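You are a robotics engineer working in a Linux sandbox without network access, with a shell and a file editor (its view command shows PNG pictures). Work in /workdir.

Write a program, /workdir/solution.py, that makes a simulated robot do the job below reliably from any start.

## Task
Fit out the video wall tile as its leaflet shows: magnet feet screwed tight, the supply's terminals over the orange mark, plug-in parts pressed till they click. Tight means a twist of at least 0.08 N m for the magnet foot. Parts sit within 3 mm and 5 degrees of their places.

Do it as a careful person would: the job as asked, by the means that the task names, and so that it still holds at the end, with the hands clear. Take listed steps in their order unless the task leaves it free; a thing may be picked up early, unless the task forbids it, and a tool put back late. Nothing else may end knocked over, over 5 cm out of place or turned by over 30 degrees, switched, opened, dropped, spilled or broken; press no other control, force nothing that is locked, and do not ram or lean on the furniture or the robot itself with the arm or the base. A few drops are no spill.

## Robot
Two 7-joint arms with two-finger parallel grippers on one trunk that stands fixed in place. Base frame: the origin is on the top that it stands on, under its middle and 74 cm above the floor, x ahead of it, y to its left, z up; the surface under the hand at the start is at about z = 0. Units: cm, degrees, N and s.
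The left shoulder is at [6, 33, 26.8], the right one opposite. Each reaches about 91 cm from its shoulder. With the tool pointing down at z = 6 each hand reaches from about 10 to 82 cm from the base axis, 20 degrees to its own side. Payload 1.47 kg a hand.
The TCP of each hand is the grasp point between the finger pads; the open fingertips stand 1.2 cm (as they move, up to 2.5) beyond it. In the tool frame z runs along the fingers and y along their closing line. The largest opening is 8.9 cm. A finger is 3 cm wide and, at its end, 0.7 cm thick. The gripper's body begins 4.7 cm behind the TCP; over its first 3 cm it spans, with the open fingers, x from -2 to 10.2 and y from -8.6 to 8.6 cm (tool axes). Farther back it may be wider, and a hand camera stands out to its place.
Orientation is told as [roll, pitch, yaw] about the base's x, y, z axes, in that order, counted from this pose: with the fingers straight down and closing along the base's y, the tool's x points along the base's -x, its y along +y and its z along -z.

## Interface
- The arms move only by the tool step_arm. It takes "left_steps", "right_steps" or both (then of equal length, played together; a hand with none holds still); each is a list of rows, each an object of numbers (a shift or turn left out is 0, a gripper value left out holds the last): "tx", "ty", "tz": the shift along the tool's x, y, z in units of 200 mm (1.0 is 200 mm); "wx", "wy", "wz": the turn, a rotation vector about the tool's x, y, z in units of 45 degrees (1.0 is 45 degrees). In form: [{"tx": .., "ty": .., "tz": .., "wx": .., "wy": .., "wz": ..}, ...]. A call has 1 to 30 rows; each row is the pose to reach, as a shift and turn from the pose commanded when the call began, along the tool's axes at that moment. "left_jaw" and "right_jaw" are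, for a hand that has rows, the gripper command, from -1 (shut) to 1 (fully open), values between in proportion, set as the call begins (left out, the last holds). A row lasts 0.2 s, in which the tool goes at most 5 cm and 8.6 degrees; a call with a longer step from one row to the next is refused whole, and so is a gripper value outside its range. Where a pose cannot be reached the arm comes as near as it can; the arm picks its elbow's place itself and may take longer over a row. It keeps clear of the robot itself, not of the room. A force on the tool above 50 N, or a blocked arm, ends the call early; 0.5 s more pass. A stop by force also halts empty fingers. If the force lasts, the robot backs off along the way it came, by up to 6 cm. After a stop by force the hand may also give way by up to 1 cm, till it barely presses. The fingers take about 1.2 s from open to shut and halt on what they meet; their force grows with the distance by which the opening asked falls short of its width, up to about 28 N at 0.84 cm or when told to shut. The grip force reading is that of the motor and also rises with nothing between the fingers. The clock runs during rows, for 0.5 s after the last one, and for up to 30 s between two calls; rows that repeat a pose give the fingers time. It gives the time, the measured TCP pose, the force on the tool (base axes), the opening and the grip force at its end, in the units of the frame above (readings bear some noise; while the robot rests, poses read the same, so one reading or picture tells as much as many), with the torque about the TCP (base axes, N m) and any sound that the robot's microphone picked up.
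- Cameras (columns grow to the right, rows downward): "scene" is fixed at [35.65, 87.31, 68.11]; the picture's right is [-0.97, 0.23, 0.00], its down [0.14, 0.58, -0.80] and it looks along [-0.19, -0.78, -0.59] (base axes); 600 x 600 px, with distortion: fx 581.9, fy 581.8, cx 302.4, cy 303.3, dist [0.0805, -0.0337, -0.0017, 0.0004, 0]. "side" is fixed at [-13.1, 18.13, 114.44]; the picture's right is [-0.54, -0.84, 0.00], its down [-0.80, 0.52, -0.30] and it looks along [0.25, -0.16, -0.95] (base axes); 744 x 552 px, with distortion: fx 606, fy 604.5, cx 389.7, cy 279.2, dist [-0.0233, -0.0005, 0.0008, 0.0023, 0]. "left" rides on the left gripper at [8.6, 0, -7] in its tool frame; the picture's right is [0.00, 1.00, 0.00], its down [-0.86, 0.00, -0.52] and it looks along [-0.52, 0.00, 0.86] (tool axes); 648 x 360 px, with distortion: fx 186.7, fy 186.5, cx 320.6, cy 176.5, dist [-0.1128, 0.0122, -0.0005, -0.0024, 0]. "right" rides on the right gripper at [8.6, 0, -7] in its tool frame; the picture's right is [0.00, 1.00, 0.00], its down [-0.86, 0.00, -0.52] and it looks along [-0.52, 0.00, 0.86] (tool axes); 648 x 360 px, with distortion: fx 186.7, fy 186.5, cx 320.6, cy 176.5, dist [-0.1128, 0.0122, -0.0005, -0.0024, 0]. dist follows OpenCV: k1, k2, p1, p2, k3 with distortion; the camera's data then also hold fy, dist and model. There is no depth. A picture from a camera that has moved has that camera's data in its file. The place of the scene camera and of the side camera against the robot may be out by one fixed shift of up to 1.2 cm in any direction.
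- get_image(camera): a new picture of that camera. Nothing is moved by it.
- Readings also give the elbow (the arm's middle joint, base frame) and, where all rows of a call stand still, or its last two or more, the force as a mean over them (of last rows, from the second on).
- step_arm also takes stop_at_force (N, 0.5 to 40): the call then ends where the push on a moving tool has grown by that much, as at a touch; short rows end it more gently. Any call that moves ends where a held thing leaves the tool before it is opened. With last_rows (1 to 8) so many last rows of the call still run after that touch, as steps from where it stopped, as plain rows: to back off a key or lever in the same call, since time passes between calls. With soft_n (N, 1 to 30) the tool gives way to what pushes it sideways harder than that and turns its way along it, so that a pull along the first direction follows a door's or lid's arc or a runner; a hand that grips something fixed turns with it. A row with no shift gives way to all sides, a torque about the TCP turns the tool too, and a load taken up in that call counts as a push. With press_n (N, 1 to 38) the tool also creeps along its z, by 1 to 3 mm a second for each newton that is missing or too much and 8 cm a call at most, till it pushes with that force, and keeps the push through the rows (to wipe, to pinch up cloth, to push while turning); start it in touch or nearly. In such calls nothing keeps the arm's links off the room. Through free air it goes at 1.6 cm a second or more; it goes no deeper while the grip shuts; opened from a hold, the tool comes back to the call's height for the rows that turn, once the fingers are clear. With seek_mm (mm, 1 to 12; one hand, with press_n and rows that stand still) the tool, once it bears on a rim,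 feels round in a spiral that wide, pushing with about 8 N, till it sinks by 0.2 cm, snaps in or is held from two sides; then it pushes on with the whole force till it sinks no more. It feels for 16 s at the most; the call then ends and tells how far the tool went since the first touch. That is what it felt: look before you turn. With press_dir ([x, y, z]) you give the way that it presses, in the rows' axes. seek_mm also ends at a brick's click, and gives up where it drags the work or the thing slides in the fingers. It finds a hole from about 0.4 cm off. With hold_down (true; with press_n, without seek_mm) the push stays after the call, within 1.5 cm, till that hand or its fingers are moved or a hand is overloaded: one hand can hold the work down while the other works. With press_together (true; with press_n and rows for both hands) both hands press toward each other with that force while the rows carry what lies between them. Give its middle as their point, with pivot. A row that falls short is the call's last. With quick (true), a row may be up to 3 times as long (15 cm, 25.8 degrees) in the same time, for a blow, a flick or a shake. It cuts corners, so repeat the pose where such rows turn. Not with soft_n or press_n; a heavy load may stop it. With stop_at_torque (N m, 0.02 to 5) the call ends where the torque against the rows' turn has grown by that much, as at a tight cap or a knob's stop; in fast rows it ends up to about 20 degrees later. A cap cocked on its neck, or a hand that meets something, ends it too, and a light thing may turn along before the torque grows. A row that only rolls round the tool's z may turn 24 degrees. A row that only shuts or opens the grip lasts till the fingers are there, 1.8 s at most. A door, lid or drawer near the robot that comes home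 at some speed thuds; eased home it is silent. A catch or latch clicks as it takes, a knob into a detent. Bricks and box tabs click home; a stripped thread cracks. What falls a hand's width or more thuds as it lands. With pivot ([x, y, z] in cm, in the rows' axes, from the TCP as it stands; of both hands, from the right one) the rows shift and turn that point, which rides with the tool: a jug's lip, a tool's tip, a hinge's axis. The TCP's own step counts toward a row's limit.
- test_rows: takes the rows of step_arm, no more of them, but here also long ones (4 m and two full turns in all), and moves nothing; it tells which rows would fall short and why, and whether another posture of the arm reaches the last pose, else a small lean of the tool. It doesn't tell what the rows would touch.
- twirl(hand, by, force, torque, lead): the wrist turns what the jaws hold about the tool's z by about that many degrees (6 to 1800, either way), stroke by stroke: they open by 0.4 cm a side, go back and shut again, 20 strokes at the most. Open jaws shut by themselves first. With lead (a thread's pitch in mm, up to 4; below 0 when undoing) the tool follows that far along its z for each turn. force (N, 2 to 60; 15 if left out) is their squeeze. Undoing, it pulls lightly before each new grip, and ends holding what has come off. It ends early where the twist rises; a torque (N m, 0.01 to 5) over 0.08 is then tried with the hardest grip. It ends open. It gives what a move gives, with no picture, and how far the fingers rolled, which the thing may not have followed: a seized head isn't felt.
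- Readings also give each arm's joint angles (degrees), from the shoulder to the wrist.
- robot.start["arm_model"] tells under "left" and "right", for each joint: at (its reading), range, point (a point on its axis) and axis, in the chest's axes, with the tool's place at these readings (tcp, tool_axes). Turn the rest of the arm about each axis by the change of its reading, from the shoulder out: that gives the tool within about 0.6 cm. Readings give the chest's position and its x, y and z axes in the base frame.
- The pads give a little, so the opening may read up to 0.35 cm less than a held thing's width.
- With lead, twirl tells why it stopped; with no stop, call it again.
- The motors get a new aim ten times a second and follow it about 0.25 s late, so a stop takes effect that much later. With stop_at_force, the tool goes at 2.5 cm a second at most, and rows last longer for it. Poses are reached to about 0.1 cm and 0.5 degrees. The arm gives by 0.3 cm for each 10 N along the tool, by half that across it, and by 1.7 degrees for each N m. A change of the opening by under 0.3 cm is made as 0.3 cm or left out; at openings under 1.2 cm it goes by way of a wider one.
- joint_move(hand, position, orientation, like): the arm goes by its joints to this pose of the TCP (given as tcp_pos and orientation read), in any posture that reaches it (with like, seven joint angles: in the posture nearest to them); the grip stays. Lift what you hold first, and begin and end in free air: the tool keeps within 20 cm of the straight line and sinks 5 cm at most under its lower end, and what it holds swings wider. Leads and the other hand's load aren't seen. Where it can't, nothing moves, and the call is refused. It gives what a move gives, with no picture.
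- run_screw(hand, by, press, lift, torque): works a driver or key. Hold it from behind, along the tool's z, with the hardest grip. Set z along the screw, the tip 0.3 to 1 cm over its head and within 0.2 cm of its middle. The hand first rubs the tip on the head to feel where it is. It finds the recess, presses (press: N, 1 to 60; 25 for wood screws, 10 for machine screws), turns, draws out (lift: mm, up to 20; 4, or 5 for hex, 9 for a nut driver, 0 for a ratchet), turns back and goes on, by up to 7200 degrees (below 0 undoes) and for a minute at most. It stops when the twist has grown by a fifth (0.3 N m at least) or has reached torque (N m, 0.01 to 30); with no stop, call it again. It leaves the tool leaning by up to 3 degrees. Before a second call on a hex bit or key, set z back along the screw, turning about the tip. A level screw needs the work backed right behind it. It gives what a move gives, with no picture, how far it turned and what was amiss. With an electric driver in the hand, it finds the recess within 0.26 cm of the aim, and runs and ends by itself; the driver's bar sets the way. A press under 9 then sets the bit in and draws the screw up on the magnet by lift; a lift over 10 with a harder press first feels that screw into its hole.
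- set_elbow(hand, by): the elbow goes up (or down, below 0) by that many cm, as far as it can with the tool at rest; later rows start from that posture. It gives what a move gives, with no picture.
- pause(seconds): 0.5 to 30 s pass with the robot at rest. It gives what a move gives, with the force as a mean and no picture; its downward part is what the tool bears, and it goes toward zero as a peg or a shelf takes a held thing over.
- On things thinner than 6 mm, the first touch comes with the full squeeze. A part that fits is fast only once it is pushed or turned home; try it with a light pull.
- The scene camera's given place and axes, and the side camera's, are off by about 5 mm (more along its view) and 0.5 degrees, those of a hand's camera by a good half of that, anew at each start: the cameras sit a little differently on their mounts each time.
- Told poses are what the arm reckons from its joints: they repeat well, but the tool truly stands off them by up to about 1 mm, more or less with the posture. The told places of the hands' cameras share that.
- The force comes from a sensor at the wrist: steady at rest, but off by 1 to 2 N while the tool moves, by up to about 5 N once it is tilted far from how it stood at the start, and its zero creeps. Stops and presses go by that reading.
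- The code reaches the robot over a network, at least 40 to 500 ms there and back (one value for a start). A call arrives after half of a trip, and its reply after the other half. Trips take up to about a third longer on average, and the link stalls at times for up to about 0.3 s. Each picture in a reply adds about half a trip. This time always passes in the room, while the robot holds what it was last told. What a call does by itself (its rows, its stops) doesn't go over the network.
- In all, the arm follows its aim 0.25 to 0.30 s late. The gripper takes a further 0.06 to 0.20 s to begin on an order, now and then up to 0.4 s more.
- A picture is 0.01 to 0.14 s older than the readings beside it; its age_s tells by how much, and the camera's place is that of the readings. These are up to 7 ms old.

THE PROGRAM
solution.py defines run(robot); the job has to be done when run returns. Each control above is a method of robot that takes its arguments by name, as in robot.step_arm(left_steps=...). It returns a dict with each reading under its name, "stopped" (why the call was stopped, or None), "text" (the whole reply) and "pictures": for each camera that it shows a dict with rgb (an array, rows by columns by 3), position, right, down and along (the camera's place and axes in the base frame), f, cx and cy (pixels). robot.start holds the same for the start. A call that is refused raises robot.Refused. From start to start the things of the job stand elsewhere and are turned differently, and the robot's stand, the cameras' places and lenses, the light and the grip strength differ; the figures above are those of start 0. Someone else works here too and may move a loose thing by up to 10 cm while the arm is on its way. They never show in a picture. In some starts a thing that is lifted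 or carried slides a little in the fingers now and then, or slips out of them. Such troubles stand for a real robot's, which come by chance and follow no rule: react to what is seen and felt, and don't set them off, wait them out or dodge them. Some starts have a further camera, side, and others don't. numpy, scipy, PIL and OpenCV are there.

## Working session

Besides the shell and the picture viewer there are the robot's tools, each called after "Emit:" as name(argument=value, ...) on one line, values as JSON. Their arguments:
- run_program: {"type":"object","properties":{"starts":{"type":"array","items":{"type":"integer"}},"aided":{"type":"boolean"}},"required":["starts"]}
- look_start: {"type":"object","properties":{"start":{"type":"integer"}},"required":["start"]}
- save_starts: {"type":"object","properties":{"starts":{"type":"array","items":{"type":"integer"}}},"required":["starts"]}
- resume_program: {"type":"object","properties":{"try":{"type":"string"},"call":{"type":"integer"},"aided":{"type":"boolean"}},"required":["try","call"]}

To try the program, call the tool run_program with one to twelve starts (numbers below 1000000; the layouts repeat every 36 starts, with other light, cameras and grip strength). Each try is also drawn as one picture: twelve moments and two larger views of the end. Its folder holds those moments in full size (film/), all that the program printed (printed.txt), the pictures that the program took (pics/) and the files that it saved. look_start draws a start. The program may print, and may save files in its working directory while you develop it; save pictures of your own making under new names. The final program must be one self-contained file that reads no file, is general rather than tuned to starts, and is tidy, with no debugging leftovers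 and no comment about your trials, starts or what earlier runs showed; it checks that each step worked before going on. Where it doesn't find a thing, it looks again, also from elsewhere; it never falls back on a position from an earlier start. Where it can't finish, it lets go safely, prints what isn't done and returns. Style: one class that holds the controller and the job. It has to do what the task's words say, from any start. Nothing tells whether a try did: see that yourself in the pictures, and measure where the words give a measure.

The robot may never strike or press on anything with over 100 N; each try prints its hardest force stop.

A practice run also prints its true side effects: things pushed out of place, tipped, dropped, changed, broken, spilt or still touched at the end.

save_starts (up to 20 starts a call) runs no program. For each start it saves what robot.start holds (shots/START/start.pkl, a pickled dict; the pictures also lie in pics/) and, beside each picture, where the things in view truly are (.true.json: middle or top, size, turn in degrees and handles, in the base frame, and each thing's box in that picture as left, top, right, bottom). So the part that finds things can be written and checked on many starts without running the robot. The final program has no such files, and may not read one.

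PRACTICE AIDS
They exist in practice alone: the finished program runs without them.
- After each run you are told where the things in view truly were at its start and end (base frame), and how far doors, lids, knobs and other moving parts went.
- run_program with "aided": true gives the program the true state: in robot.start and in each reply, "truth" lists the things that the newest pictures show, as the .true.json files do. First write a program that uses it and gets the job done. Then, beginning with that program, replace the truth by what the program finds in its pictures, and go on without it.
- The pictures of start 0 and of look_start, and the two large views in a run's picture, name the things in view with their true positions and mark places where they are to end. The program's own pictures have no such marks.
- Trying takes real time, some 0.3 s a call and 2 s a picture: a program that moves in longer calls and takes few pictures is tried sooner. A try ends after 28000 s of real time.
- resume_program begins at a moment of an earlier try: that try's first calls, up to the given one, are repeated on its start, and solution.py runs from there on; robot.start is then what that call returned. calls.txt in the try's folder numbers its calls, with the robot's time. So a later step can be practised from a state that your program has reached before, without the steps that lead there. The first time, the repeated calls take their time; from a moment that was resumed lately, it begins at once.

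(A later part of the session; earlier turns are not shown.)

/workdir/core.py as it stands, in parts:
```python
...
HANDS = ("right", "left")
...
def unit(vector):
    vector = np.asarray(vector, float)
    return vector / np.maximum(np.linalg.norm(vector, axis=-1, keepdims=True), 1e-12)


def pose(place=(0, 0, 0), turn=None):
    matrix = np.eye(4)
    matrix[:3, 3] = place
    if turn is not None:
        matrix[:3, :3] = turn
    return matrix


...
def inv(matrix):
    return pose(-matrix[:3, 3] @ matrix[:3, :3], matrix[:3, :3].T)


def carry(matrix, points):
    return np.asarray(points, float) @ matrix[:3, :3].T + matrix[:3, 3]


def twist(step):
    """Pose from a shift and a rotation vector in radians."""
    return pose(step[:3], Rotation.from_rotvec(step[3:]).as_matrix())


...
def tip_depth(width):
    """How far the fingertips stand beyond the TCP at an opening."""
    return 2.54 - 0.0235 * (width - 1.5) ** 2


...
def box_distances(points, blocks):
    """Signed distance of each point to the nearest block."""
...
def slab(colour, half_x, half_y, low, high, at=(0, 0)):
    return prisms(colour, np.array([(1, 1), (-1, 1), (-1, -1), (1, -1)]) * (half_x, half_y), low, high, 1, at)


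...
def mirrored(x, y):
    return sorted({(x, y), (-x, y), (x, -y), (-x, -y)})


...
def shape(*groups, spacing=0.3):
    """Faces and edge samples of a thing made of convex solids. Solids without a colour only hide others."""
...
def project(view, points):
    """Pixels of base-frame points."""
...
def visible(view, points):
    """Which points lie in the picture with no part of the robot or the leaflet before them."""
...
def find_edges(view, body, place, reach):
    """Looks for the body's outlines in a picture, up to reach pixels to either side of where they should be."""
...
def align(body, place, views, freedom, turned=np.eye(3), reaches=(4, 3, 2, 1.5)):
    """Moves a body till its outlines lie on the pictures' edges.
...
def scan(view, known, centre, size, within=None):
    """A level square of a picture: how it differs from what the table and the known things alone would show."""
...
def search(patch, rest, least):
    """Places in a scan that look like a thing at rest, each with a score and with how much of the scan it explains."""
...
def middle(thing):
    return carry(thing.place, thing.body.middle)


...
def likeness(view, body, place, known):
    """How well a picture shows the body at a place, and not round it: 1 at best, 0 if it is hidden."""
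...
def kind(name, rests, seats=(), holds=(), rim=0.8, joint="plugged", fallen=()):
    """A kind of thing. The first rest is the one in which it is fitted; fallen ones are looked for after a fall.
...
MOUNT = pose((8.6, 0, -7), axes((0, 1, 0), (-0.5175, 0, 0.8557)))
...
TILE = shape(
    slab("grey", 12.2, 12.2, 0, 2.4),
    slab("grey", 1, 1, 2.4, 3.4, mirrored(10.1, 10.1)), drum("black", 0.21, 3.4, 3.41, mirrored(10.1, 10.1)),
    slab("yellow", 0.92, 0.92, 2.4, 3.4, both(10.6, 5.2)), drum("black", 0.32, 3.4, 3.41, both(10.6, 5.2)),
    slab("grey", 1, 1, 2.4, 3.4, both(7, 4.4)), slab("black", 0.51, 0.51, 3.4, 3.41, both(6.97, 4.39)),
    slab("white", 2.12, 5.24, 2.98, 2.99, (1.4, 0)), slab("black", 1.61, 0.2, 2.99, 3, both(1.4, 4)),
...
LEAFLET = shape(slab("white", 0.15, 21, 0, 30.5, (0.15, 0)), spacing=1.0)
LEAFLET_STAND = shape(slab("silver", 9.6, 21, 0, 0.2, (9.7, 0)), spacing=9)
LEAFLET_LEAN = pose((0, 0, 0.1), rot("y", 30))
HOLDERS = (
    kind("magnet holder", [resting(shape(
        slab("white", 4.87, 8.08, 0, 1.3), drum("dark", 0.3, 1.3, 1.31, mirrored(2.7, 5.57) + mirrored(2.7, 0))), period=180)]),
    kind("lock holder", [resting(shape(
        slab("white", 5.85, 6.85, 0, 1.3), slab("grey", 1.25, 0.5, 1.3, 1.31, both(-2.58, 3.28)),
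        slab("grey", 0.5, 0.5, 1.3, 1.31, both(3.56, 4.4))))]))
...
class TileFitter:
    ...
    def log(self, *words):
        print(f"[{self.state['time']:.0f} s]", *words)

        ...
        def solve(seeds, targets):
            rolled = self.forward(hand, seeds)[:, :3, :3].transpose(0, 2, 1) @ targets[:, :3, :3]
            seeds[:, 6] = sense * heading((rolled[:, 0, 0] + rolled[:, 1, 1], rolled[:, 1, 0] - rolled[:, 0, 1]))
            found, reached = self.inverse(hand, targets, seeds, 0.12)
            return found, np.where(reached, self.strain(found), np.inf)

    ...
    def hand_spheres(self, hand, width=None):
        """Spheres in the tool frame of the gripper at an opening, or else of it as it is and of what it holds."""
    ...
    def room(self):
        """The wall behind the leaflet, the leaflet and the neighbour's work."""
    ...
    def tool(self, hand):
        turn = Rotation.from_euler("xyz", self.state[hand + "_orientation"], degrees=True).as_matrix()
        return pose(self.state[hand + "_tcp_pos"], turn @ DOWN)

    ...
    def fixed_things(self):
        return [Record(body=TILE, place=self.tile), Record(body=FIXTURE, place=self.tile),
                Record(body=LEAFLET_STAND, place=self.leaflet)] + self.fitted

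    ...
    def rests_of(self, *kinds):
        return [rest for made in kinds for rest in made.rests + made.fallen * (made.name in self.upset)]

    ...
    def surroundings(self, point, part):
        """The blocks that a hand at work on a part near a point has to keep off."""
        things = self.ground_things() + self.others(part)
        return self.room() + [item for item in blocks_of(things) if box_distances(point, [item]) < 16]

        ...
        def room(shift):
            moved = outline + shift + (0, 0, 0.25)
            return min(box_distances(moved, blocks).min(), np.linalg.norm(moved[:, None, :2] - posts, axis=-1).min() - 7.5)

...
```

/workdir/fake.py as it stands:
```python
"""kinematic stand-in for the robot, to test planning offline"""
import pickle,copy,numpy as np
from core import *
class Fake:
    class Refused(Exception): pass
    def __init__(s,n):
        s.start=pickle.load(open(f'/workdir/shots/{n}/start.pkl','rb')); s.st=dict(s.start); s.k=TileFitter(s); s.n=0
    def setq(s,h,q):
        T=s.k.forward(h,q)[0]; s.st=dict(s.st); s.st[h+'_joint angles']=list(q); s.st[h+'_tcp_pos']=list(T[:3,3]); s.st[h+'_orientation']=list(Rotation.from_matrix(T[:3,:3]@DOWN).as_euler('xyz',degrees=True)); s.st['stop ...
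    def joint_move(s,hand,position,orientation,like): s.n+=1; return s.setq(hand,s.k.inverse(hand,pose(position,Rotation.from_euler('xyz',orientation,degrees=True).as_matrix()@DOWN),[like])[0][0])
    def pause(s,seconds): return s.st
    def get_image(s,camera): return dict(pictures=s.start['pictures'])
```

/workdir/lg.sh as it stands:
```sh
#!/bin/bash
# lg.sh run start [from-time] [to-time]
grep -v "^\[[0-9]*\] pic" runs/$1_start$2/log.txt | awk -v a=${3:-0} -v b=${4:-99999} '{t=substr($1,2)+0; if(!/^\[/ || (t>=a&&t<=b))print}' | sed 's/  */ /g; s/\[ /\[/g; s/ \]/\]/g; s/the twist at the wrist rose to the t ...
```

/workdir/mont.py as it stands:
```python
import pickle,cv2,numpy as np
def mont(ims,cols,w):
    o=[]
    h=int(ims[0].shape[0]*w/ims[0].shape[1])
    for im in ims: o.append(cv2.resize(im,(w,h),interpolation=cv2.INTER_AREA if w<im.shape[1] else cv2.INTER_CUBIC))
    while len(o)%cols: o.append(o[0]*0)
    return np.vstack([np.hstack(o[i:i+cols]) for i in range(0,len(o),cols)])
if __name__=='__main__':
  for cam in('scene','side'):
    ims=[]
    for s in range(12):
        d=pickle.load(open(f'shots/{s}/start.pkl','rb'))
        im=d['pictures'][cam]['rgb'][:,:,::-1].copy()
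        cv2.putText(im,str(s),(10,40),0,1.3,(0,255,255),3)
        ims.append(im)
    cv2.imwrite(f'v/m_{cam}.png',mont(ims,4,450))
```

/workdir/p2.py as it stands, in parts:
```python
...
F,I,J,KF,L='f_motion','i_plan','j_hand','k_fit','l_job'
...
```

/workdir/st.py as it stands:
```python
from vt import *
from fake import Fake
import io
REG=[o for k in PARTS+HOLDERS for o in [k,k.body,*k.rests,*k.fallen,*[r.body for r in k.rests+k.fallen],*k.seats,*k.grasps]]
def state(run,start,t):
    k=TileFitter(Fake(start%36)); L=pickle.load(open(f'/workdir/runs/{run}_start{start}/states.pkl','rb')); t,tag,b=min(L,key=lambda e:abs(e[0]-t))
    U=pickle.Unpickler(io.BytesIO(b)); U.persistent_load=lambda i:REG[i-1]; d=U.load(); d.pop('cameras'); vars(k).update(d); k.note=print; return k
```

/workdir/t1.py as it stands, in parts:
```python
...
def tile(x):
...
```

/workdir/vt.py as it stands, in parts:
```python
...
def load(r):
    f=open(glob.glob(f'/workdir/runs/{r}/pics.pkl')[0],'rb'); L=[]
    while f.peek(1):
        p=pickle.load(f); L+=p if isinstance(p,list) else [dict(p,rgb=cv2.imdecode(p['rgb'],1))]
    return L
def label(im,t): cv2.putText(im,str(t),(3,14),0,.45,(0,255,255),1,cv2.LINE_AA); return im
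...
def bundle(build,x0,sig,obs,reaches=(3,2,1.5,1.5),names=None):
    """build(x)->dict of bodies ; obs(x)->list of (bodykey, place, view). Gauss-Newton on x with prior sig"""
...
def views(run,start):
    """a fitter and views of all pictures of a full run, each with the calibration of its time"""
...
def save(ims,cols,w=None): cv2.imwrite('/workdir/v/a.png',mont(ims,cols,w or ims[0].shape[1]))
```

```bash
cd /workdir && export OMP_NUM_THREADS=1 OPENBLAS_NUM_THREADS=1; cat > t49.py <<'E'
from vt import *
from fake import Fake
import vt
def head(run,s,n=16):
    f=open(f'/workdir/runs/{run}_start{s}/pics.pkl','rb'); L=[]
    while f.peek(1) and len(L)<n:
        p=pickle.load(f); L+=p if isinstance(p,list) else [dict(p,rgb=cv2.imdecode(p['rgb'],1))]
    return L
def early(run,s,n=16):
    vt.load=lambda r:head(run,s,n); return views(run,s)
CASES=[('041',s) for s in(40,45,46,48,51,57,63,80)]+[('043',s) for s in(38,81,99)]+[('035',s) for s in(42,43,73,84,93)]
if __name__=='__main__':
  for run,s in CASES:
    k,V=early(run,s); V=[v for v in V if v.tag in('survey','<listcomp>')]; k.tile=V[-1].p['tile']; k.leaflet=V[-1].p['leaflet']
    out=[]
    for v in V:
        eye=v.camera[:3,3]; d=v.camera[:3,:3]@unit((0,-.36,1)); c=eye+30*d
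        patch=scan(v,k.fixed_things(),c,44,k.on_bench)
        for rest in k.rests_of(*HOLDERS):
            for f in search(patch,rest,.3):
                f.place=align(f.body,f.place,[v],(0.4,0.4,0,0,0,8),reaches=(3,2,1.5))[0]
                P,sup=align(f.body,f.place,[v],(1,1,0,0,0,8),reaches=(8,5,3,2,1.5))
                out.append((f.kind.name[0],*carry(inv(k.tile),P[:3,3])[:2].round(1),f.score,f.gain,likeness(v,f.body,f.place,k.fixed_things()),likeness(v,f.body,P,k.fixed_things()),sup))
    print(run,s,len(V))
    for kk in 'ml': print('   ',*[f"{o[0]}({o[1]},{o[2]}) s{o[3]:.2f} g{o[4]:.0f} l{o[5]:.2f}/{o[6]:.2f} e{o[7]:.2f} |" for o in sorted(out,key=lambda o:-o[6]-o[7]) if o[0]==kk][:3])
E
python3 t49.py
```

```text
041 40 8
    m(-7.8,26.9) s0.96 g37 l0.91/0.91 e0.99 | m(-7.8,27.2) s0.90 g28 l0.92/0.92 e0.90 | m(-7.8,27.1) s0.73 g7 l0.92/0.92 e0.78 |
    l(7.2,26.9) s0.95 g38 l0.93/0.93 e0.91 | l(7.1,27.0) s0.94 g40 l0.84/0.84 e0.70 | l(-6.8,26.3) s0.67 g4 l0.63/0.65 e0.49 |
041 45 8
    m(-6.9,26.2) s0.94 g39 l0.89/0.89 e1.00 | m(-7.0,26.1) s0.93 g30 l0.88/0.88 e0.68 | m(-27.6,-24.5) s0.63 g2 l0.46/0.45 e0.36 |
    l(7.0,26.9) s0.94 g37 l0.91/0.91 e0.88 | l(6.9,26.8) s0.94 g36 l0.88/0.87 e0.73 | l(-7.8,24.9) s0.88 g31 l0.64/0.64 e0.39 |
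041 46 8
    m(-7.9,27.2) s0.97 g32 l0.93/0.93 e0.97 | m(-7.4,27.1) s0.85 g23 l0.87/0.87 e0.72 | m(4.1,26.3) s0.88 g26 l0.59/0.57 e0.36 |
    l(5.1,27.6) s0.92 g34 l0.86/0.85 e0.72 | l(-8.9,26.0) s0.88 g24 l0.65/0.63 e0.36 | l(-15.7,-31.2) s0.49 g-5 l0.45/0.50 e0.36 |
041 48 8
    m(-8.1,26.9) s0.97 g34 l0.93/0.93 e0.96 | m(-8.1,26.9) s0.96 g35 l0.88/0.88 e0.99 | m(-8.1,27.0) s0.95 g31 l0.91/0.91 e0.84 |
    l(6.6,29.5) s0.75 g40 l0.83/0.83 e0.78 | l(4.0,29.1) s0.81 g22 l0.60/0.60 e0.43 | l(-7.0,25.7) s0.89 g26 l0.63/0.63 e0.37 |
041 51 8
    m(-7.9,27.1) s0.96 g38 l0.87/0.87 e1.00 | m(-7.9,27.4) s0.89 g25 l0.93/0.93 e0.94 | m(6.2,28.3) s0.83 g23 l0.59/0.67 e0.49 |
    l(6.9,27.0) s0.78 g51 l0.79/0.79 e0.80 | l(-8.9,25.9) s0.89 g30 l0.64/0.64 e0.36 | l(4.2,27.0) s0.81 g25 l0.60/0.59 e0.36 |
041 57 8
    m(-8.2,27.0) s0.96 g40 l0.91/0.91 e0.98 | m(-8.1,27.0) s0.94 g43 l0.88/0.88 e1.00 | m(-8.1,27.1) s0.94 g35 l0.91/0.91 e0.91 |
    l(6.8,27.0) s0.80 g38 l0.84/0.84 e0.80 | l(6.9,26.9) s0.78 g49 l0.83/0.83 e0.80 | l(-7.1,25.8) s0.89 g30 l0.62/0.62 e0.38 |
041 63 8
    m(-8.1,26.9) s0.95 g39 l0.90/0.90 e0.99 | m(-8.0,26.9) s0.93 g41 l0.86/0.86 e1.00 | m(-8.0,27.2) s0.94 g37 l0.86/0.86 e0.84 |
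    l(7.1,27.0) s0.94 g42 l0.89/0.89 e0.93 | l(7.0,26.9) s0.92 g38 l0.86/0.86 e0.88 | l(-7.0,25.7) s0.89 g30 l0.64/0.62 e0.33 |
041 80 8
    m(-8.0,26.9) s0.96 g37 l0.90/0.90 e1.00 | m(-7.6,26.8) s0.91 g32 l0.89/0.90 e0.71 | m(-7.9,26.8) s0.95 g35 l0.90/0.90 e0.63 |
    l(7.1,26.8) s0.94 g34 l0.89/0.89 e0.91 | l(6.6,27.0) s0.95 g39 l0.88/0.89 e0.87 | l(-8.9,28.1) s0.90 g29 l0.64/0.64 e0.36 |
043 38 10
    m(-8.1,26.9) s0.95 g37 l0.88/0.88 e1.00 | m(-8.1,26.8) s0.95 g34 l0.91/0.91 e0.86 | m(-7.8,26.9) s0.87 g27 l0.90/0.85 e0.74 |
    l(5.5,23.1) s0.87 g24 l0.89/0.89 e0.85 | l(5.6,23.1) s0.95 g38 l0.85/0.85 e0.75 | l(-6.8,25.7) s0.79 g18 l0.66/0.64 e0.46 |
043 81 10
    m(-6.6,26.3) s0.90 g26 l0.91/0.91 e0.75 | m(-6.8,26.4) s0.93 g32 l0.89/0.89 e0.66 | m(8.0,28.3) s0.89 g30 l0.57/0.57 e0.38 |
    l(7.1,27.0) s0.96 g39 l0.93/0.93 e0.82 | l(7.2,27.0) s0.93 g35 l0.88/0.88 e0.65 | l(-7.8,27.4) s0.84 g20 l0.78/0.78 e0.47 |
043 99 10
    m(-8.1,27.0) s0.96 g35 l0.92/0.92 e0.99 | m(-8.1,27.0) s0.96 g35 l0.89/0.89 e1.00 | m(-8.1,27.1) s0.95 g34 l0.88/0.88 e0.92 |
    l(7.0,26.9) s0.96 g36 l0.92/0.92 e0.87 | l(6.9,27.0) s0.94 g34 l0.90/0.90 e0.84 | l(-9.1,25.8) s0.88 g27 l0.64/0.64 e0.36 |
035 42 8
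    m(-8.2,27.1) s0.95 g37 l0.90/0.90 e1.00 | m(-8.2,27.0) s0.95 g41 l0.87/0.87 e0.72 | m(-8.3,26.9) s0.93 g37 l0.88/0.88 e0.60 |
    l(6.8,27.1) s0.83 g48 l0.84/0.84 e0.85 | l(6.6,27.2) s0.84 g48 l0.84/0.84 e0.81 | l(-9.2,25.9) s0.88 g28 l0.64/0.64 e0.33 |
035 43 8
    m(-7.6,27.1) s0.96 g37 l0.92/0.92 e0.95 | m(-7.7,27.0) s0.95 g39 l0.90/0.90 e0.97 | m(-7.6,27.4) s0.84 g20 l0.90/0.90 e0.92 |
    l(7.3,26.9) s0.95 g37 l0.91/0.91 e0.90 | l(7.0,26.9) s0.92 g36 l0.89/0.89 e0.81 | l(-6.6,26.3) s0.79 g16 l0.68/0.68 e0.49 |
035 73 7
    m(-8.0,27.1) s0.94 g39 l0.85/0.85 e1.00 | m(-8.0,27.1) s0.95 g41 l0.90/0.90 e0.74 | m(-7.7,27.2) s0.84 g20 l0.90/0.86 e0.75 |
    l(7.1,27.1) s0.95 g39 l0.88/0.88 e0.92 | l(7.1,27.1) s0.94 g39 l0.86/0.86 e0.75 | l(-6.6,26.1) s0.80 g17 l0.69/0.66 e0.48 |
035 84 8
    m(-8.1,26.9) s0.97 g35 l0.89/0.89 e1.00 | m(-8.1,26.8) s0.96 g35 l0.91/0.91 e0.97 | m(-8.1,26.9) s0.95 g36 l0.91/0.91 e0.71 |
    l(6.6,29.5) s0.76 g44 l0.80/0.80 e0.78 | l(3.9,29.2) s0.81 g24 l0.59/0.59 e0.41 | l(-9.1,25.7) s0.89 g27 l0.64/0.64 e0.35 |
035 93 8
    m(-8.0,27.0) s0.94 g41 l0.89/0.89 e1.00 | m(-7.9,27.0) s0.96 g40 l0.92/0.92 e0.96 | m(-7.9,27.1) s0.95 g33 l0.92/0.92 e0.91 |
    l(7.1,27.0) s0.78 g49 l0.85/0.85 e0.88 | l(6.9,27.0) s0.81 g40 l0.84/0.84 e0.80 | l(-6.8,25.9) s0.88 g27 l0.66/0.66 e0.34 |
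```

```bash
cd /workdir && cat > t50.py <<'E'
import glob,re,numpy as np,collections
np.set_printoptions(precision=2,suppress=True,linewidth=170)
D=collections.defaultdict(list)
for f in sorted(glob.glob('runs/035_*/log.txt')+glob.glob('runs/04[1-4]_*/log.txt')):
    s=int(f.split('start')[1].split('/')[0]); last=None
    for l in open(f):
        m=re.match(r'\[\d+\] take (\w+) (\w+) ([\d.]+) [\d.]+ \[([\d.]+)',l)
        if m: last=m
        m=re.match(r'\[\d+\] TRUE (\w+) \[(.*?)\]',l)
        if m and last and m[1]==last[1]:
            e=np.array(m[2].split(),float); D[(s,m[1][0])].append((*e,float(last[4]))); D[(last[2],last[3])].append((*e,float(last[4]))); last=None
for k in sorted(D,key=str):
    a=np.array(D[k]); a=a[np.abs(a[:,:3]).max(1)<1]
    if len(a)>3: print(k,len(a),np.median(a,0),np.percentile(np.abs(a-np.median(a,0)),80,axis=0)[:3],end=' | ' if isinstance(k[0],int) and k[1]=='l' else '\n')
E
python3 t50.py
```

```text
('fit', '1.4') 11 [ 0.01  0.02 -0.15  0.06] [0.07 0.03 0.13]
('fit', '1.96') 42 [-0.01  0.01  0.01  0.06] [0.07 0.06 0.06]
('fit', '2.6') 14 [ 0.    0.01 -0.01  0.06] [0.14 0.06 0.09]
('fit', '3.0') 8 [ 0.    0.   -0.03  0.04] [0.07 0.04 0.04]
('fit', '4.4') 10 [-0.01 -0.01  0.04  0.06] [0.03 0.05 0.05]
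('fit', '4.6') 12 [ 0.03  0.01 -0.01  0.07] [0.07 0.04 0.05]
('fit', '5.8') 16 [-0.02 -0.01  0.    0.1 ] [0.05 0.04 0.13]
('give', '0.4') 15 [-0.03  0.02  0.    0.1 ] [0.11 0.1  0.1 ]
('give', '0.54') 19 [ 0.01 -0.01  0.    0.12] [0.09 0.09 0.05]
('give', '1.24') 8 [0.04 0.   0.01 0.1 ] [0.08 0.07 0.06]
('give', '1.7') 6 [-0.03  0.01  0.02  0.08] [0.05 0.03 0.03]
('give', '1.96') 22 [-0.08  0.03 -0.02  0.1 ] [0.09 0.06 0.08]
('give', '5.3') 21 [-0.01  0.    0.    0.07] [0.11 0.05 0.06]
('give', '5.8') 9 [-0.09 -0.01  0.05  0.07] [0.14 0.3  0.15]
('move', '1.96') 7 [-0.08  0.   -0.02  0.13] [0.07 0.05 0.07]
(38, 'l') 11 [-0.04  0.    0.01  0.08] [0.06 0.05 0.04] | (38, 'r') 8 [ 0.01  0.   -0.01  0.07] [0.06 0.05 0.04]
(40, 'r') 9 [-0.04  0.02  0.    0.17] [0.06 0.03 0.08]
(42, 'l') 8 [-0.04 -0.01  0.01  0.07] [0.06 0.04 0.03] | (42, 'r') 7 [0.01 0.03 0.01 0.04] [0.09 0.05 0.07]
(43, 'l') 6 [0.01 0.   0.   0.07] [0.04 0.05 0.05] | (43, 'r') 7 [ 0.05 -0.01  0.02  0.08] [0.04 0.01 0.03]
(45, 'l') 9 [0.02 0.01 0.   0.08] [0.04 0.08 0.05] | (45, 'r') 8 [ 0.01 -0.03 -0.01  0.08] [0.04 0.04 0.04]
(46, 'l') 5 [-0.03  0.05  0.01  0.05] [0.04 0.06 0.05] | (51, 'l') 6 [-0.01  0.   -0.03  0.12] [0.15 0.07 0.08] | (51, 'r') 15 [-0.01  0.01  0.    0.08] [0.06 0.04 0.04]
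(63, 'l') 13 [ 0.09  0.06 -0.07  0.11] [0.2  0.27 0.25] | (63, 'r') 8 [-0.01  0.    0.01  0.08] [0.08 0.04 0.1 ]
(73, 'l') 4 [ 0.07  0.   -0.06  0.1 ] [0.1  0.05 0.05] | (73, 'r') 11 [-0.02 -0.01 -0.02  0.05] [0.07 0.05 0.05]
(80, 'l') 5 [-0.08 -0.04 -0.03  0.09] [0.13 0.08 0.07] | (81, 'l') 14 [-0.03  0.02  0.04  0.11] [0.07 0.05 0.06] | (81, 'r') 26 [-0.01  0.02 -0.02  0.06] [0.1  0.04 0.19]
(99, 'l') 14 [-0.02  0.    0.02  0.08] [0.05 0.04 0.06] | (99, 'r') 9 [-0.06 -0.02  0.02  0.1 ] [0.09 0.04 0.27]
```

```bash
cd /workdir && export OMP_NUM_THREADS=1 OPENBLAS_NUM_THREADS=1; cat > t51.py <<'E'
from t49 import *
def joint(k,V,hand,frames):
    W=[v for v in V if v.hand==hand and np.linalg.norm((v.camera[:3,3]-k.tile[:3,3])[:2])<22][:24]
    m0=W[-1].p['mount']; x=np.zeros(12); sig=np.r_[.4,.4,.4,np.radians([.6,.6,.6]),.3,.3,.05,np.radians([.1,.1,1])]
    for reach in(4,3,2,1.5,1.5):
        mk=lambda x:(m0@twist(x[:6]*sig[:6]),k.tile@twist(x[6:]*sig[6:]))
        M,T=mk(x); E=[(v,find_edges(Record(**{**vars(v),'camera':v.tool@M,'screens':v.screens+[(t.body,t.place) for t in v.fitted]}),TILE,T,reach)) for v in W]; E=[(v,e) for v,e in E if e]
        def res(x):
            M,T=mk(x); return np.concatenate([(project(Record(**{**vars(v),'camera':v.tool@M}),carry(T,e.points))*e.across).sum(1)-e.goal for v,e in E])
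        r=res(x); J=np.column_stack([(res(x+d)-r)/.01 for d in .01*np.eye(12)]); w=np.concatenate([e.trust*e.length for v,e in E])*.1
        for sp in(.6,.4,.3,.3):
            A=J.T*w/(1+(r/sp/reach)**2); d=-np.linalg.solve(A@J+np.eye(12),A@r+x); x=x+d; r=r+J@d
    M,T=mk(x)
    print(hand[0],len(W),'pads',m0[:3,3]-MOUNT[:3,3],'joint',M[:3,3]-MOUNT[:3,3],np.degrees(x[3:6]*sig[3:6]),'tile',(x[6:9]*sig[6:9]),'res',np.median(abs(r[w>0])).round(2),'pad shift',carry(M@inv(m0),(0,0,1))-(0,0,1),'part shift',carry(M@inv(m0),(-2,0,8))-(-2,0,8))
if __name__=='__main__':
  for run,s in [('043',63),('043',51),('043',81),('043',99),('035',73)]:
    k,V=early(run,s,110); k.tile=V[-1].p['tile']; print(s)
    for h in HANDS: joint(k,V[2:],h,None)
E
python3 t51.py
```

```text
Traceback (most recent call last):
  File "/workdir/t51.py", line 17, in <module>
    k,V=early(run,s,110); k.tile=V[-1].p['tile']; print(s)
                                 ~~~~~~~^^^^^^^^
KeyError: 'tile'
```

```bash
cd /workdir && export OMP_NUM_THREADS=1 OPENBLAS_NUM_THREADS=1; sed -i "s/k,V=early(run,s,110); k.tile/k,V=early(run,s,110); V=[v for v in V if 'tile' in v.p]; k.tile/" t51.py; python3 t51.py | sed 's/  */ /g'
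```

```text
63
r 23 pads [-0.07 0.13 0.09] joint [0.02 0.16 0.13] [-0.46 -0.04 0.18] tile [-0.02 -0.15 0. ] res 0.3 pad shift [ 0.03 0.01 -0.03] part shift [-0.03 0.01 -0.05]
l 24 pads [ 0.05 -0.07 0.58] joint [0.06 0.01 0.58] [ 0.38 -0.23 0.15] tile [-0.02 -0.14 0.05] res 0.46 pad shift [0.06 0.02 0.06] part shift [0.1 0. 0.07]
51
r 12 pads [-0.26 0.2 0.52] joint [-0.28 0.18 0.43] [0.12 0.18 0.24] tile [-0.13 0.13 0.03] res 0.31 pad shift [-0. 0.01 -0.07] part shift [ 0.01 0.04 -0.07]
l 24 pads [-0.01 0.11 0.16] joint [-0. 0.22 0.15] [-0.04 -0.13 0.44] tile [-0.05 0.07 0.04] res 0.32 pad shift [ 0.01 0.06 -0.01] part shift [ 0. 0.06 -0.01]
81
r 23 pads [ 0.21 -0.02 -0.36] joint [ 0.17 -0.04 -0.31] [-0.08 0.13 0.05] tile [-0.08 0.01 -0.02] res 0.37 pad shift [-0.04 0. 0.03] part shift [-0.05 0.02 0.03]
l 13 pads [ 0.24 0.11 -0.49] joint [ 0.16 0.15 -0.53] [0.17 0.13 0.21] tile [-0.11 0.04 -0.01] res 0.29 pad shift [-0.06 0.06 -0.02] part shift [-0.04 0.08 -0.01]
99
r 24 pads [-0.35 0.09 0.33] joint [-0.32 0.1 0.37] [-0.29 -0.05 0. ] tile [-0.12 -0.08 0.02] res 0.33 pad shift [-0. -0. -0.01] part shift [-0.04 -0.01 -0.02]
l 3 pads [ 0.12 -0.1 -0.2 ] joint [ 0.12 -0.06 -0.2 ] [-0.14 0.2 0.15] tile [-0.1 -0.06 0. ] res 0.29 pad shift [-0.02 0.07 -0.01] part shift [-0.04 0.09 -0.02]
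73
r 14 pads [-0.22 -0.32 -0.07] joint [-0.17 -0.22 -0.04] [-0.26 -0.3 0.12] tile [0.11 0.02 0.01] res 0.55 pad shift [ 0.01 0.03 -0.01] part shift [-0.02 0. -0.02]
l 18 pads [-0.26 0.21 0.03] joint [-0.19 0.22 0.06] [-0.16 -0.05 -0.21] tile [-0.02 0. 0.05] res 0.48 pad shift [ 0.04 0.01 -0. ] part shift [ 0.02 -0. -0.01]
```

```bash
cd /workdir && export OMP_NUM_THREADS=1 OPENBLAS_NUM_THREADS=1; cat > t47.py <<'E'
from st import *
import vt
def some(run,s,ts):
    def ld(r):
        f=open(f'/workdir/runs/{r}/pics.pkl','rb'); L=[]
        while f.peek(1):
            p=pickle.load(f)
            if any(a<=p['rd']['time']<=b for a,b in ts) and 'tile' in p: L.append(dict(p,rgb=cv2.imdecode(p['rgb'],1)))
        return L
    vt.load=ld; return views(run,s)[1]
if __name__=='__main__':
  ims=[]
  for run,s,t,t0,t1 in eval(sys.argv[1]):
    k=state(run,s,t)
    for v in some(run,s,[(t0,t1)]):
        im=v.rgb[:,:,::-1].copy()
        for h in k.holders+[p for p in k.loose if p.like>.5]+[Record(body=LEAFLET_STAND,place=k.leaflet)]:
            for p in project(v,carry(h.place,h.body.points[::2])): cv2.circle(im,tuple(np.int32(p.clip(-9,999))),0,(0,0,255),-1)
        ims.append(label(cv2.resize(im[:330,130:520],None,fx=1.25,fy=1.25),f"{s} {v.rd['time']:.0f} {v.tag}"))
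  save(ims,4)
E
python3 t47.py "[('043',51,2685,2650,2680),('043',63,3560,3515,3545),('043',99,3240,3228,3235),('043',81,3533,3520,3526),('043',38,0,0,0)]"; ./lg.sh 043 63 3515 3560 | head -5; ./lg.sh 043 38 | grep -B2 "did not get" | grep -v "^--" | cut -c1-90; ./lg.sh 043 45 | grep -B2 "did not get" | grep -v "^--"| cut -c1-90
```

```text
[3518] measured 1 [21.66 -4.2 0.64] [1.7 1.68 1.53] 90.0
[3536] take left give 0.54 2.04 [0.25 1.82] 0.83 0.86
[3542] locating pin: the fingers did not get hold of it
[3544] -- locating pin
[2318] take left give 1.7 3.2 [0.25 2.11] 0.62 4.82
[2324] width 0.0
[2327] power outlet: the fingers did not get hold of it
[3559] measured 1 [19.96 5.42 0.62] [1.76 1.55 1.44] 90.0
[3565] take right give 0.54 0.9 [0.06 0.59] 0.9 2.48
[3570] locating pin: the fingers did not get hold of it
[3580] measured 1 [19.97 5.42 0.62] [1.76 1.55 1.47] 90.0
[3588] take right give 0.54 0.9 [0.07 0.23] 0.94 2.55
[3594] locating pin: the fingers did not get hold of it
[3606] measured 1 [19.91 5.34 0.62] [1.81 1.8 1.62] 90.0
[3619] take left give 0.54 0.9 [0.05 0.36] 0.9 2.79
[3624] locating pin: the fingers did not get hold of it
[2113] take left give 3.0 4.5 [0.05 0.15] 0.56 1.59
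[2119] width 0.0
[2122] hub cover: the fingers did not get hold of it
[2165] take right give 3.0 4.5 [0.07 1.79] 0.5 0.96
[2171] width 0.0
[2174] hub cover: the fingers did not get hold of it
[3553] take left give 0.54 2.04 [0.12 0.76] 0.92 0.08
[3559] width 1.29
[3561] locating pin: the fingers did not get hold of it
```

View /workdir/v/a.png

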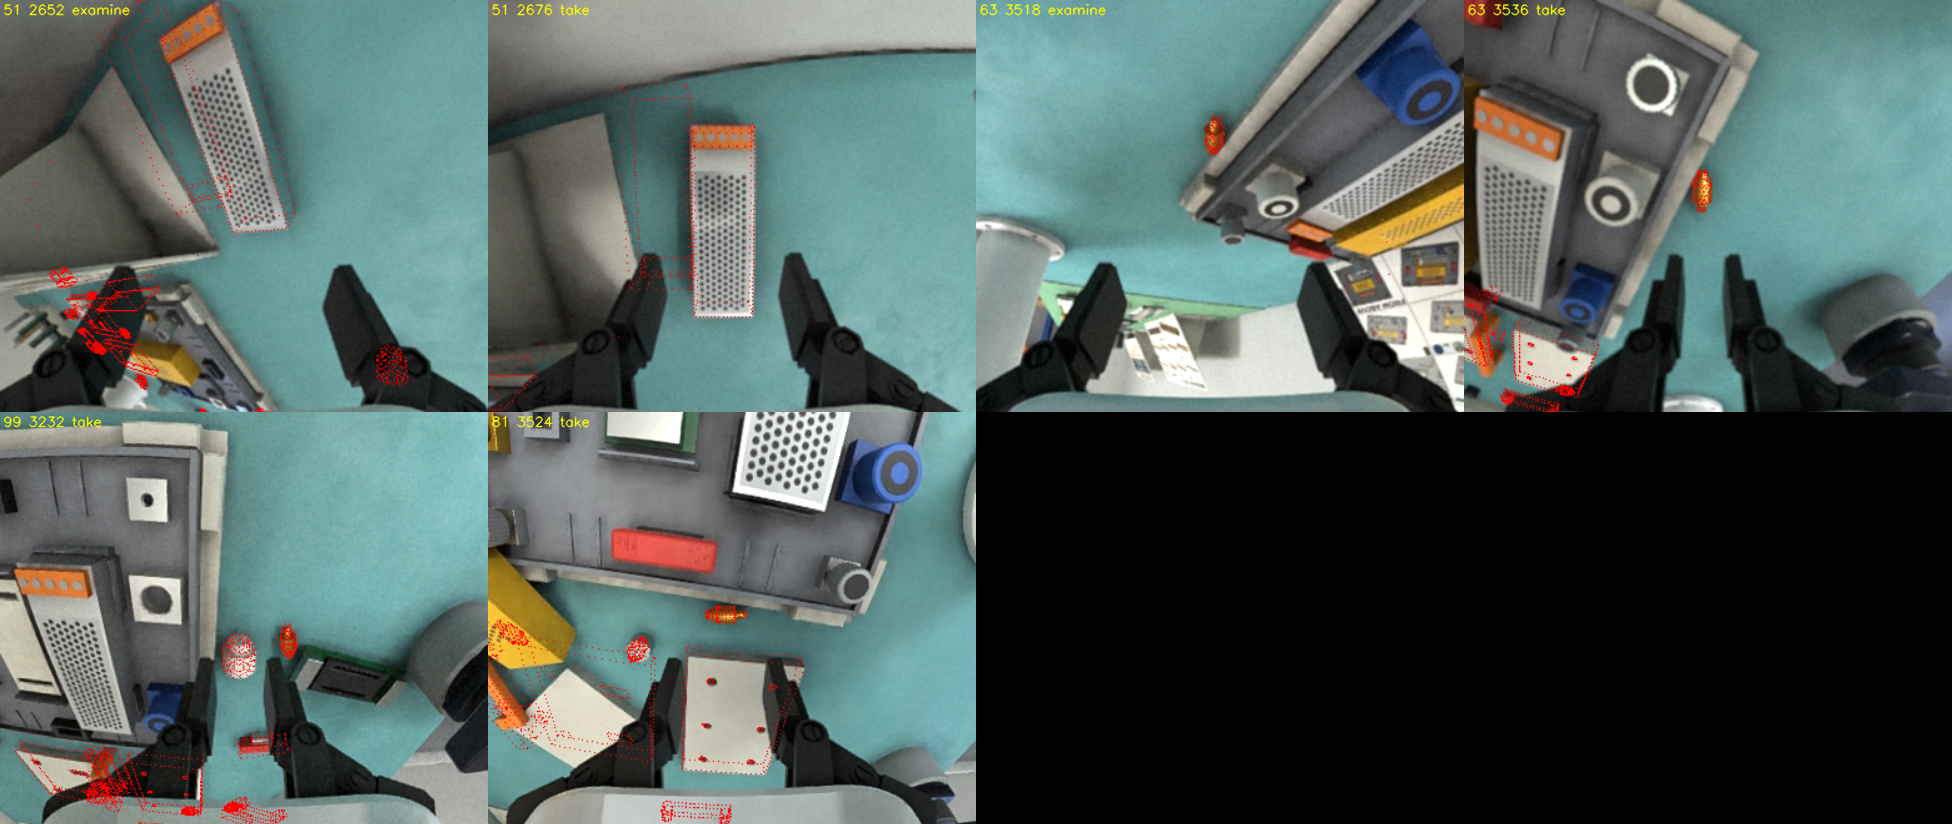

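```bash
cd /workdir && export OMP_NUM_THREADS=1 OPENBLAS_NUM_THREADS=1; cat > t52.py <<'E'
from t47 import *
FX=shape(slab("silver", 13.3, 13.3, 0, 0.8), slab("grey", 0.2, 12.5, 0, 3, mirrored(12.3, 0)),slab("grey", 12.5, 0.2, 0, 3, mirrored(0, 12.3)), slab("silver", 0.45, 1.95, 0, 2.8, mirrored(13, 10.5)),slab("silver", 1.95, 0.45, 0, 2.8, mirrored(10.5, 13)), spacing=.3)
LS=shape(slab("silver", 9.6, 21, 0, 0.2, (9.7, 0)), spacing=.4)
ims=[]
for run,s,t,t0,t1 in [('043',51,2685,2670,2680),('043',63,3544,3530,3540),('043',81,3533,3520,3526),('043',38,3570,3562,3568)]:
    k=state(run,s,t)
    for v in some(run,s,[(t0,t1)]):
        goal=v.tool@pose((0,0,6)); w=v.rd[v.hand+'_width']; B=k.hand_spheres(None,w); C=carry(goal,B[:,:3])
        part=min([p for p in k.loose if p.like>.5],key=lambda p:np.linalg.norm(middle(p)-goal[:3,3]))
        g=box_distances(C,k.surroundings(goal[:3,3],part))-B[:,3]; i=g.argmin(); print(s,'gap',g[i].round(2),B[i],'tile',carry(inv(k.tile),C[i]),'part',carry(inv(k.tile),middle(part)),'tilt',np.degrees(np.arccos(-goal[2,2])).round())
        z=4; c=project(v,middle(part)[None])[0]; half=60 if s!=51 else 120; z=240/half; M=np.array([[z,0,240-z*c[0]],[0,z,240-z*c[1]]])
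        im=cv2.warpAffine(v.rgb[:,:,::-1],M,(480,480),flags=cv2.INTER_CUBIC)
        for body,T,col in[(FX,k.tile,(0,0,255)),(LS,k.leaflet,(0,0,255)),(LEAFLET,k.leaflet@LEAFLET_LEAN,(255,0,0))]:
            for p in project(v,carry(T,body.points))@M[:,:2].T+M[:,2]: cv2.circle(im,tuple(np.int32(p.clip(-9,999))),1,col,-1)
        tip=tip_depth(w)
        for p in project(v,carry(goal,[(x,sg*(w/2+y),tip) for x in np.linspace(-1.5,1.5,9) for y in(0,.7) for sg in(1,-1)]))@M[:,:2].T+M[:,2]: cv2.circle(im,tuple(np.int32(p)),2,(0,255,255),-1)
        ims.append(label(im,s))
save(ims,4)
E
python3 t52.py
```

```text
51 gap 0.56 [ 0.  -2.8 -7.2  3.1] tile [ 23.16 -25.18  10.56] part [ 25.5  -28.39   1.45] tilt 23.0
63 gap 0.36 [ 0.95 -1.62  1.18  0.68] tile [-13.97  -3.39   1.59] part [-14.8   -5.13   0.64] tilt 0.0
81 gap 0.56 [-0.95 -2.82  0.99  0.68] tile [-1.58 17.29  1.71] part [-4.13 14.85  0.62] tilt 3.0
38 gap 0.06 [0.95 1.1  0.23 0.68] tile [-13.08  13.84   2.43] part [-16.56  14.26   0.62] tilt 0.0
```

View /workdir/v/a.png

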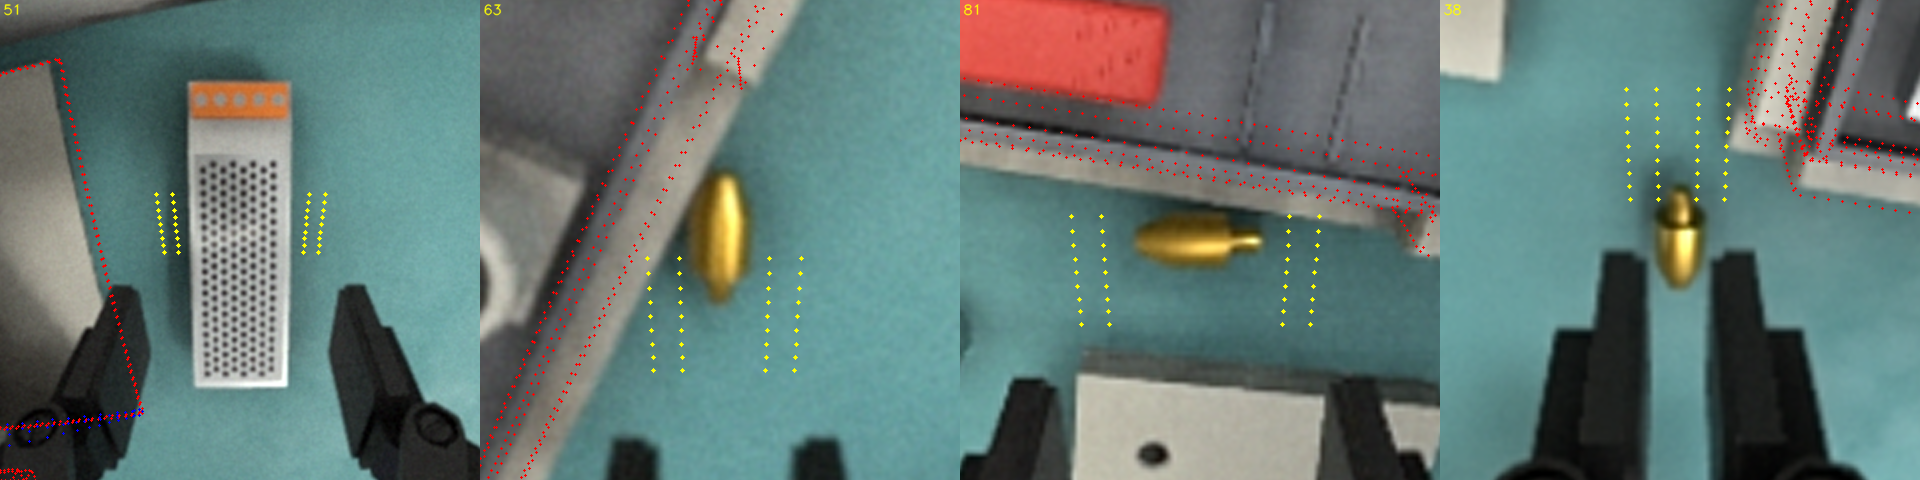

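```bash
cd /workdir && export OMP_NUM_THREADS=1 OPENBLAS_NUM_THREADS=1; cat > t53.py <<'E'
from t49 import *
ims=[]
k,V=early('043',81,120); V=[v for v in V if 'tile' in v.p]; T=V[-1].p['tile']
for pt in [(-13,13,1),(-13,0,.5),(0,13,.5),(-13,-13,1),(13,13,1)]:
    X=carry(T,pt); W=[v for v in V if visible(v,X[None])[0] and np.linalg.norm(v.camera[:3,3]-X)<24]
    out=lambda v:(carry(inv(T),v.camera[:3,3])-pt)[:2]@unit(np.array(pt[:2]))
    for v in sorted(W,key=out)[-2:]:
        c=project(v,X[None])[0]; half=5.5*187/np.linalg.norm(v.camera[:3,3]-X); z=190/half; M=np.array([[z,0,190-z*c[0]],[0,z,190-z*c[1]]])
        im=cv2.warpAffine(v.rgb[:,:,::-1],M,(380,380),flags=cv2.INTER_CUBIC)
        FX=shape(slab("silver", 13.3, 13.3, 0, 0.8), slab("silver", 0.45, 1.95, 0, 2.8, mirrored(13, 10.5)),slab("silver", 1.95, 0.45, 0, 2.8, mirrored(10.5, 13)), spacing=.4)
        for p in project(v,carry(T,FX.points))@M[:,:2].T+M[:,2]: cv2.circle(im,tuple(np.int32(p.clip(-9,999))),1,(0,0,255),-1)
        ims.append(label(im,f"{pt} {carry(inv(T),v.camera[:3,3]).round()}"))
save(ims,5)
E
python3 t53.py
```

```text
(no output)
```

View /workdir/v/a.png

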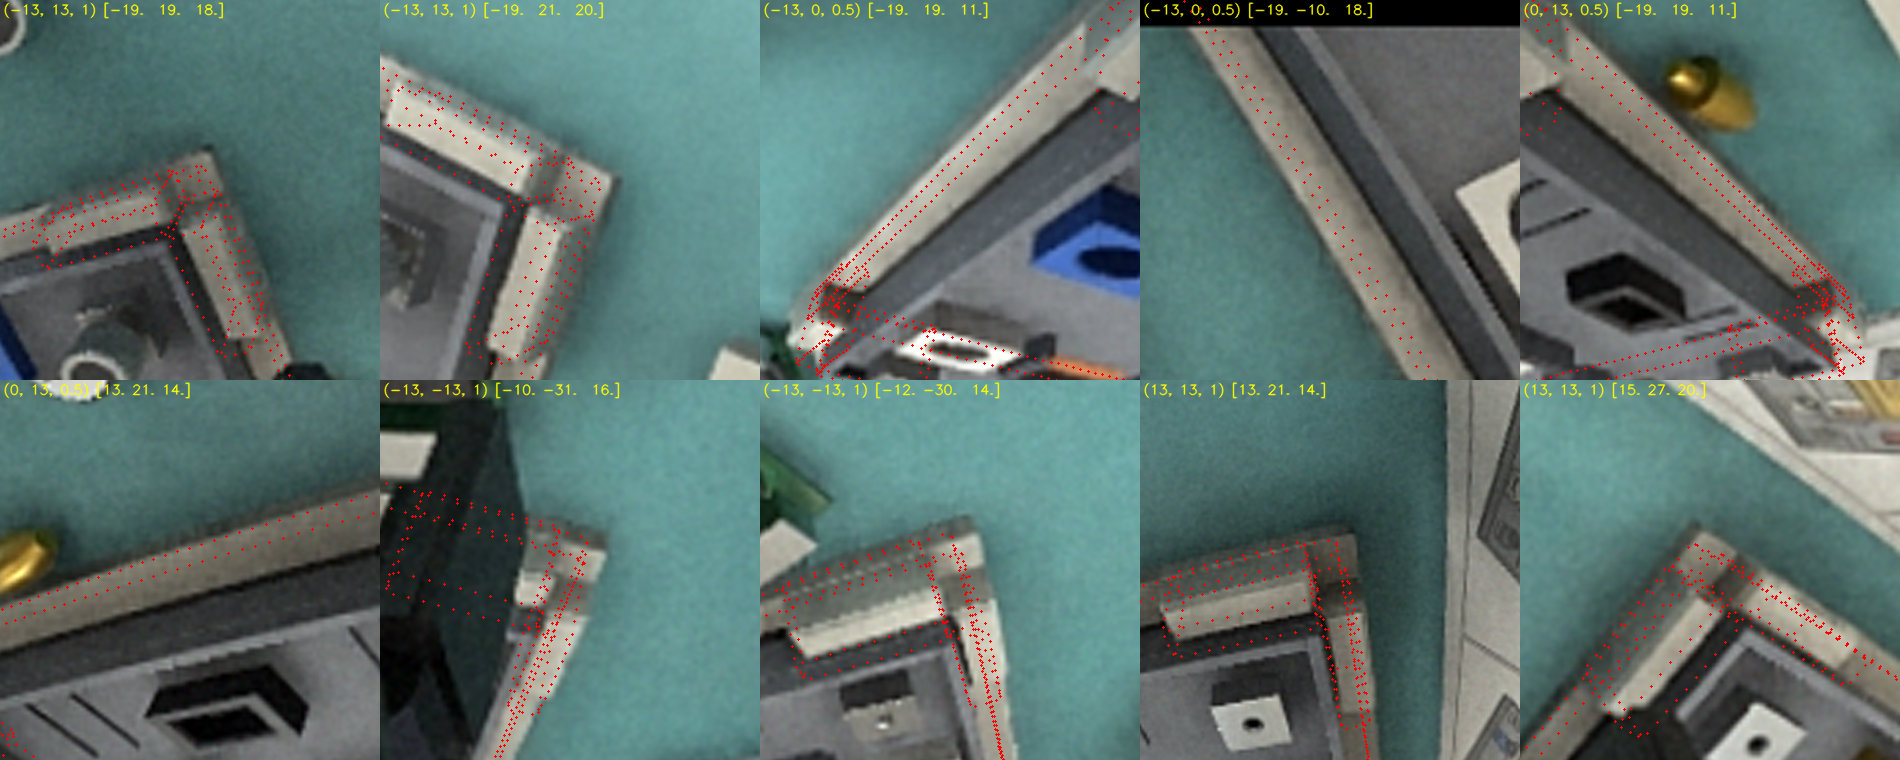

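```bash
cd /workdir && export OMP_NUM_THREADS=1 OPENBLAS_NUM_THREADS=1; cat > t53.py <<'E'
from t49 import *
def build(x):
    a,h,i,o,hb,l0,l1,w,hw=x
    return {'F':shape(slab("silver",a,a,0,h),slab("white",(o-i)/2,(l1-l0)/2,h,hb,mirrored((o+i)/2,(l0+l1)/2)),slab("white",(l1-l0)/2,(o-i)/2,h,hb,mirrored((l0+l1)/2,(o+i)/2)),slab("dark",w,w,h,hw),spacing=.47)}
for run,s in[('043',81),('043',63),('043',38)]:
    k,V=early(run,s,120); V=[v for v in V if 'tile' in v.p]; T=V[-1].p['tile']
    W=[v for v in V if np.abs(carry(inv(T),v.camera[:3,3])[:2]).max()<24 and v.camera[2,3]<24 and not v.p['held']][::2][:26]
    P=[align(TILE,T,[v],(.15,.15,.05,.1,.1,.3))[0] for v in W]
    x=bundle(build,[13.7,.5,12.65,13.7,2.2,8.6,12.5,12.5,3],[.5]*9,lambda x:[('F',p,v) for p,v in zip(P,W)],reaches=(4,3,2,1.5)); print(s,len(W),x)
E
python3 t53.py
```

```text
median res 0.449 support 0.79
81 18 [13.7   1.13 12.62 13.71  2.18  8.62 12.47 12.57  2.83]
median res 0.478 support 0.78
63 23 [13.78  0.98 12.69 13.78  2.15  8.57 12.48 12.54  2.7 ]
median res 0.435 support 0.83
38 15 [13.8   0.84 12.73 13.71  2.17  8.55 12.45 12.54  2.96]
```

```bash
cd /workdir && export OMP_NUM_THREADS=1 OPENBLAS_NUM_THREADS=1; cp -r src src_bak5; cat > t52.py <<'E'
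from t47 import *
k=state('043',51,2685)
for v in some('043',51,[(2670,2830)]):
  if v.tag=='take':
    w=v.rd[v.hand+'_width']; B=k.hand_spheres(None,w); out=[]
    for up in (0,2,4,6):
        C=carry(v.tool@pose((0,0,6-up)),B[:,:3]); g=box_distances(C,k.room())-B[:,3]; i=g.argmin(); out+=[g[i].round(1),B[i,:3].round()]
    print(*out); goal=v.tool@pose((0,0,6)); print('   ',carry(inv(k.leaflet),goal[:3,3]),(inv(k.leaflet)@goal)[:3,2],(inv(k.leaflet)@goal)[:3,0])
print(carry(inv(k.tile),k.leaflet[:3,3]))
E
python3 t52.py; grep -n "twirl\|step_arm" runs/043_start51/calls.txt | awk '$2>2675 && $2<2690' | head; python3 t47.py "[('043',51,2685,2640,2648),('043',51,2685,2690,2760)]"
```

```text
0.6 [ 0. -3. -7.] -1.0 [ 0. -7. -5.] -1.0 [ 0. -7. -5.] 0.1 [ 0. -5. -4.]
    [  8.99 -28.23   3.94] [ 0.38 -0.07 -0.92] [ 0.91 -0.16  0.39]
0.5 [ 0. -3. -7.] -0.6 [ 0. -7. -5.] -1.1 [ 0. -7. -5.] -0.2 [ 0. -5. -4.]
    [ 10.96 -28.52   3.95] [ 0.7  -0.12 -0.7 ] [ 0.69 -0.12  0.71]
0.5 [ 0. -3. -7.] -1.0 [ 0. -7. -5.] -1.0 [ 0. -7. -5.] 0.0 [ 0. -5. -4.]
    [  9.01 -28.19   3.92] [ 0.38 -0.07 -0.92] [ 0.91 -0.16  0.39]
0.5 [ 0. -3. -7.] -0.5 [ 0. -7. -5.] -1.2 [ 0. -7. -5.] -0.2 [ 0. -5. -4.]
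    [ 11.01 -28.52   3.93] [ 0.69 -0.13 -0.71] [ 0.7  -0.12  0.7 ]
[16.3  -0.26  0.  ]
1169:1169 2677.9 s step_arm
1170:1170 2679.6 s step_arm
1171:1171 2681.7 s step_arm
1172:1172 2684.9 s step_arm
1174:1174 2689.4 s step_arm
```

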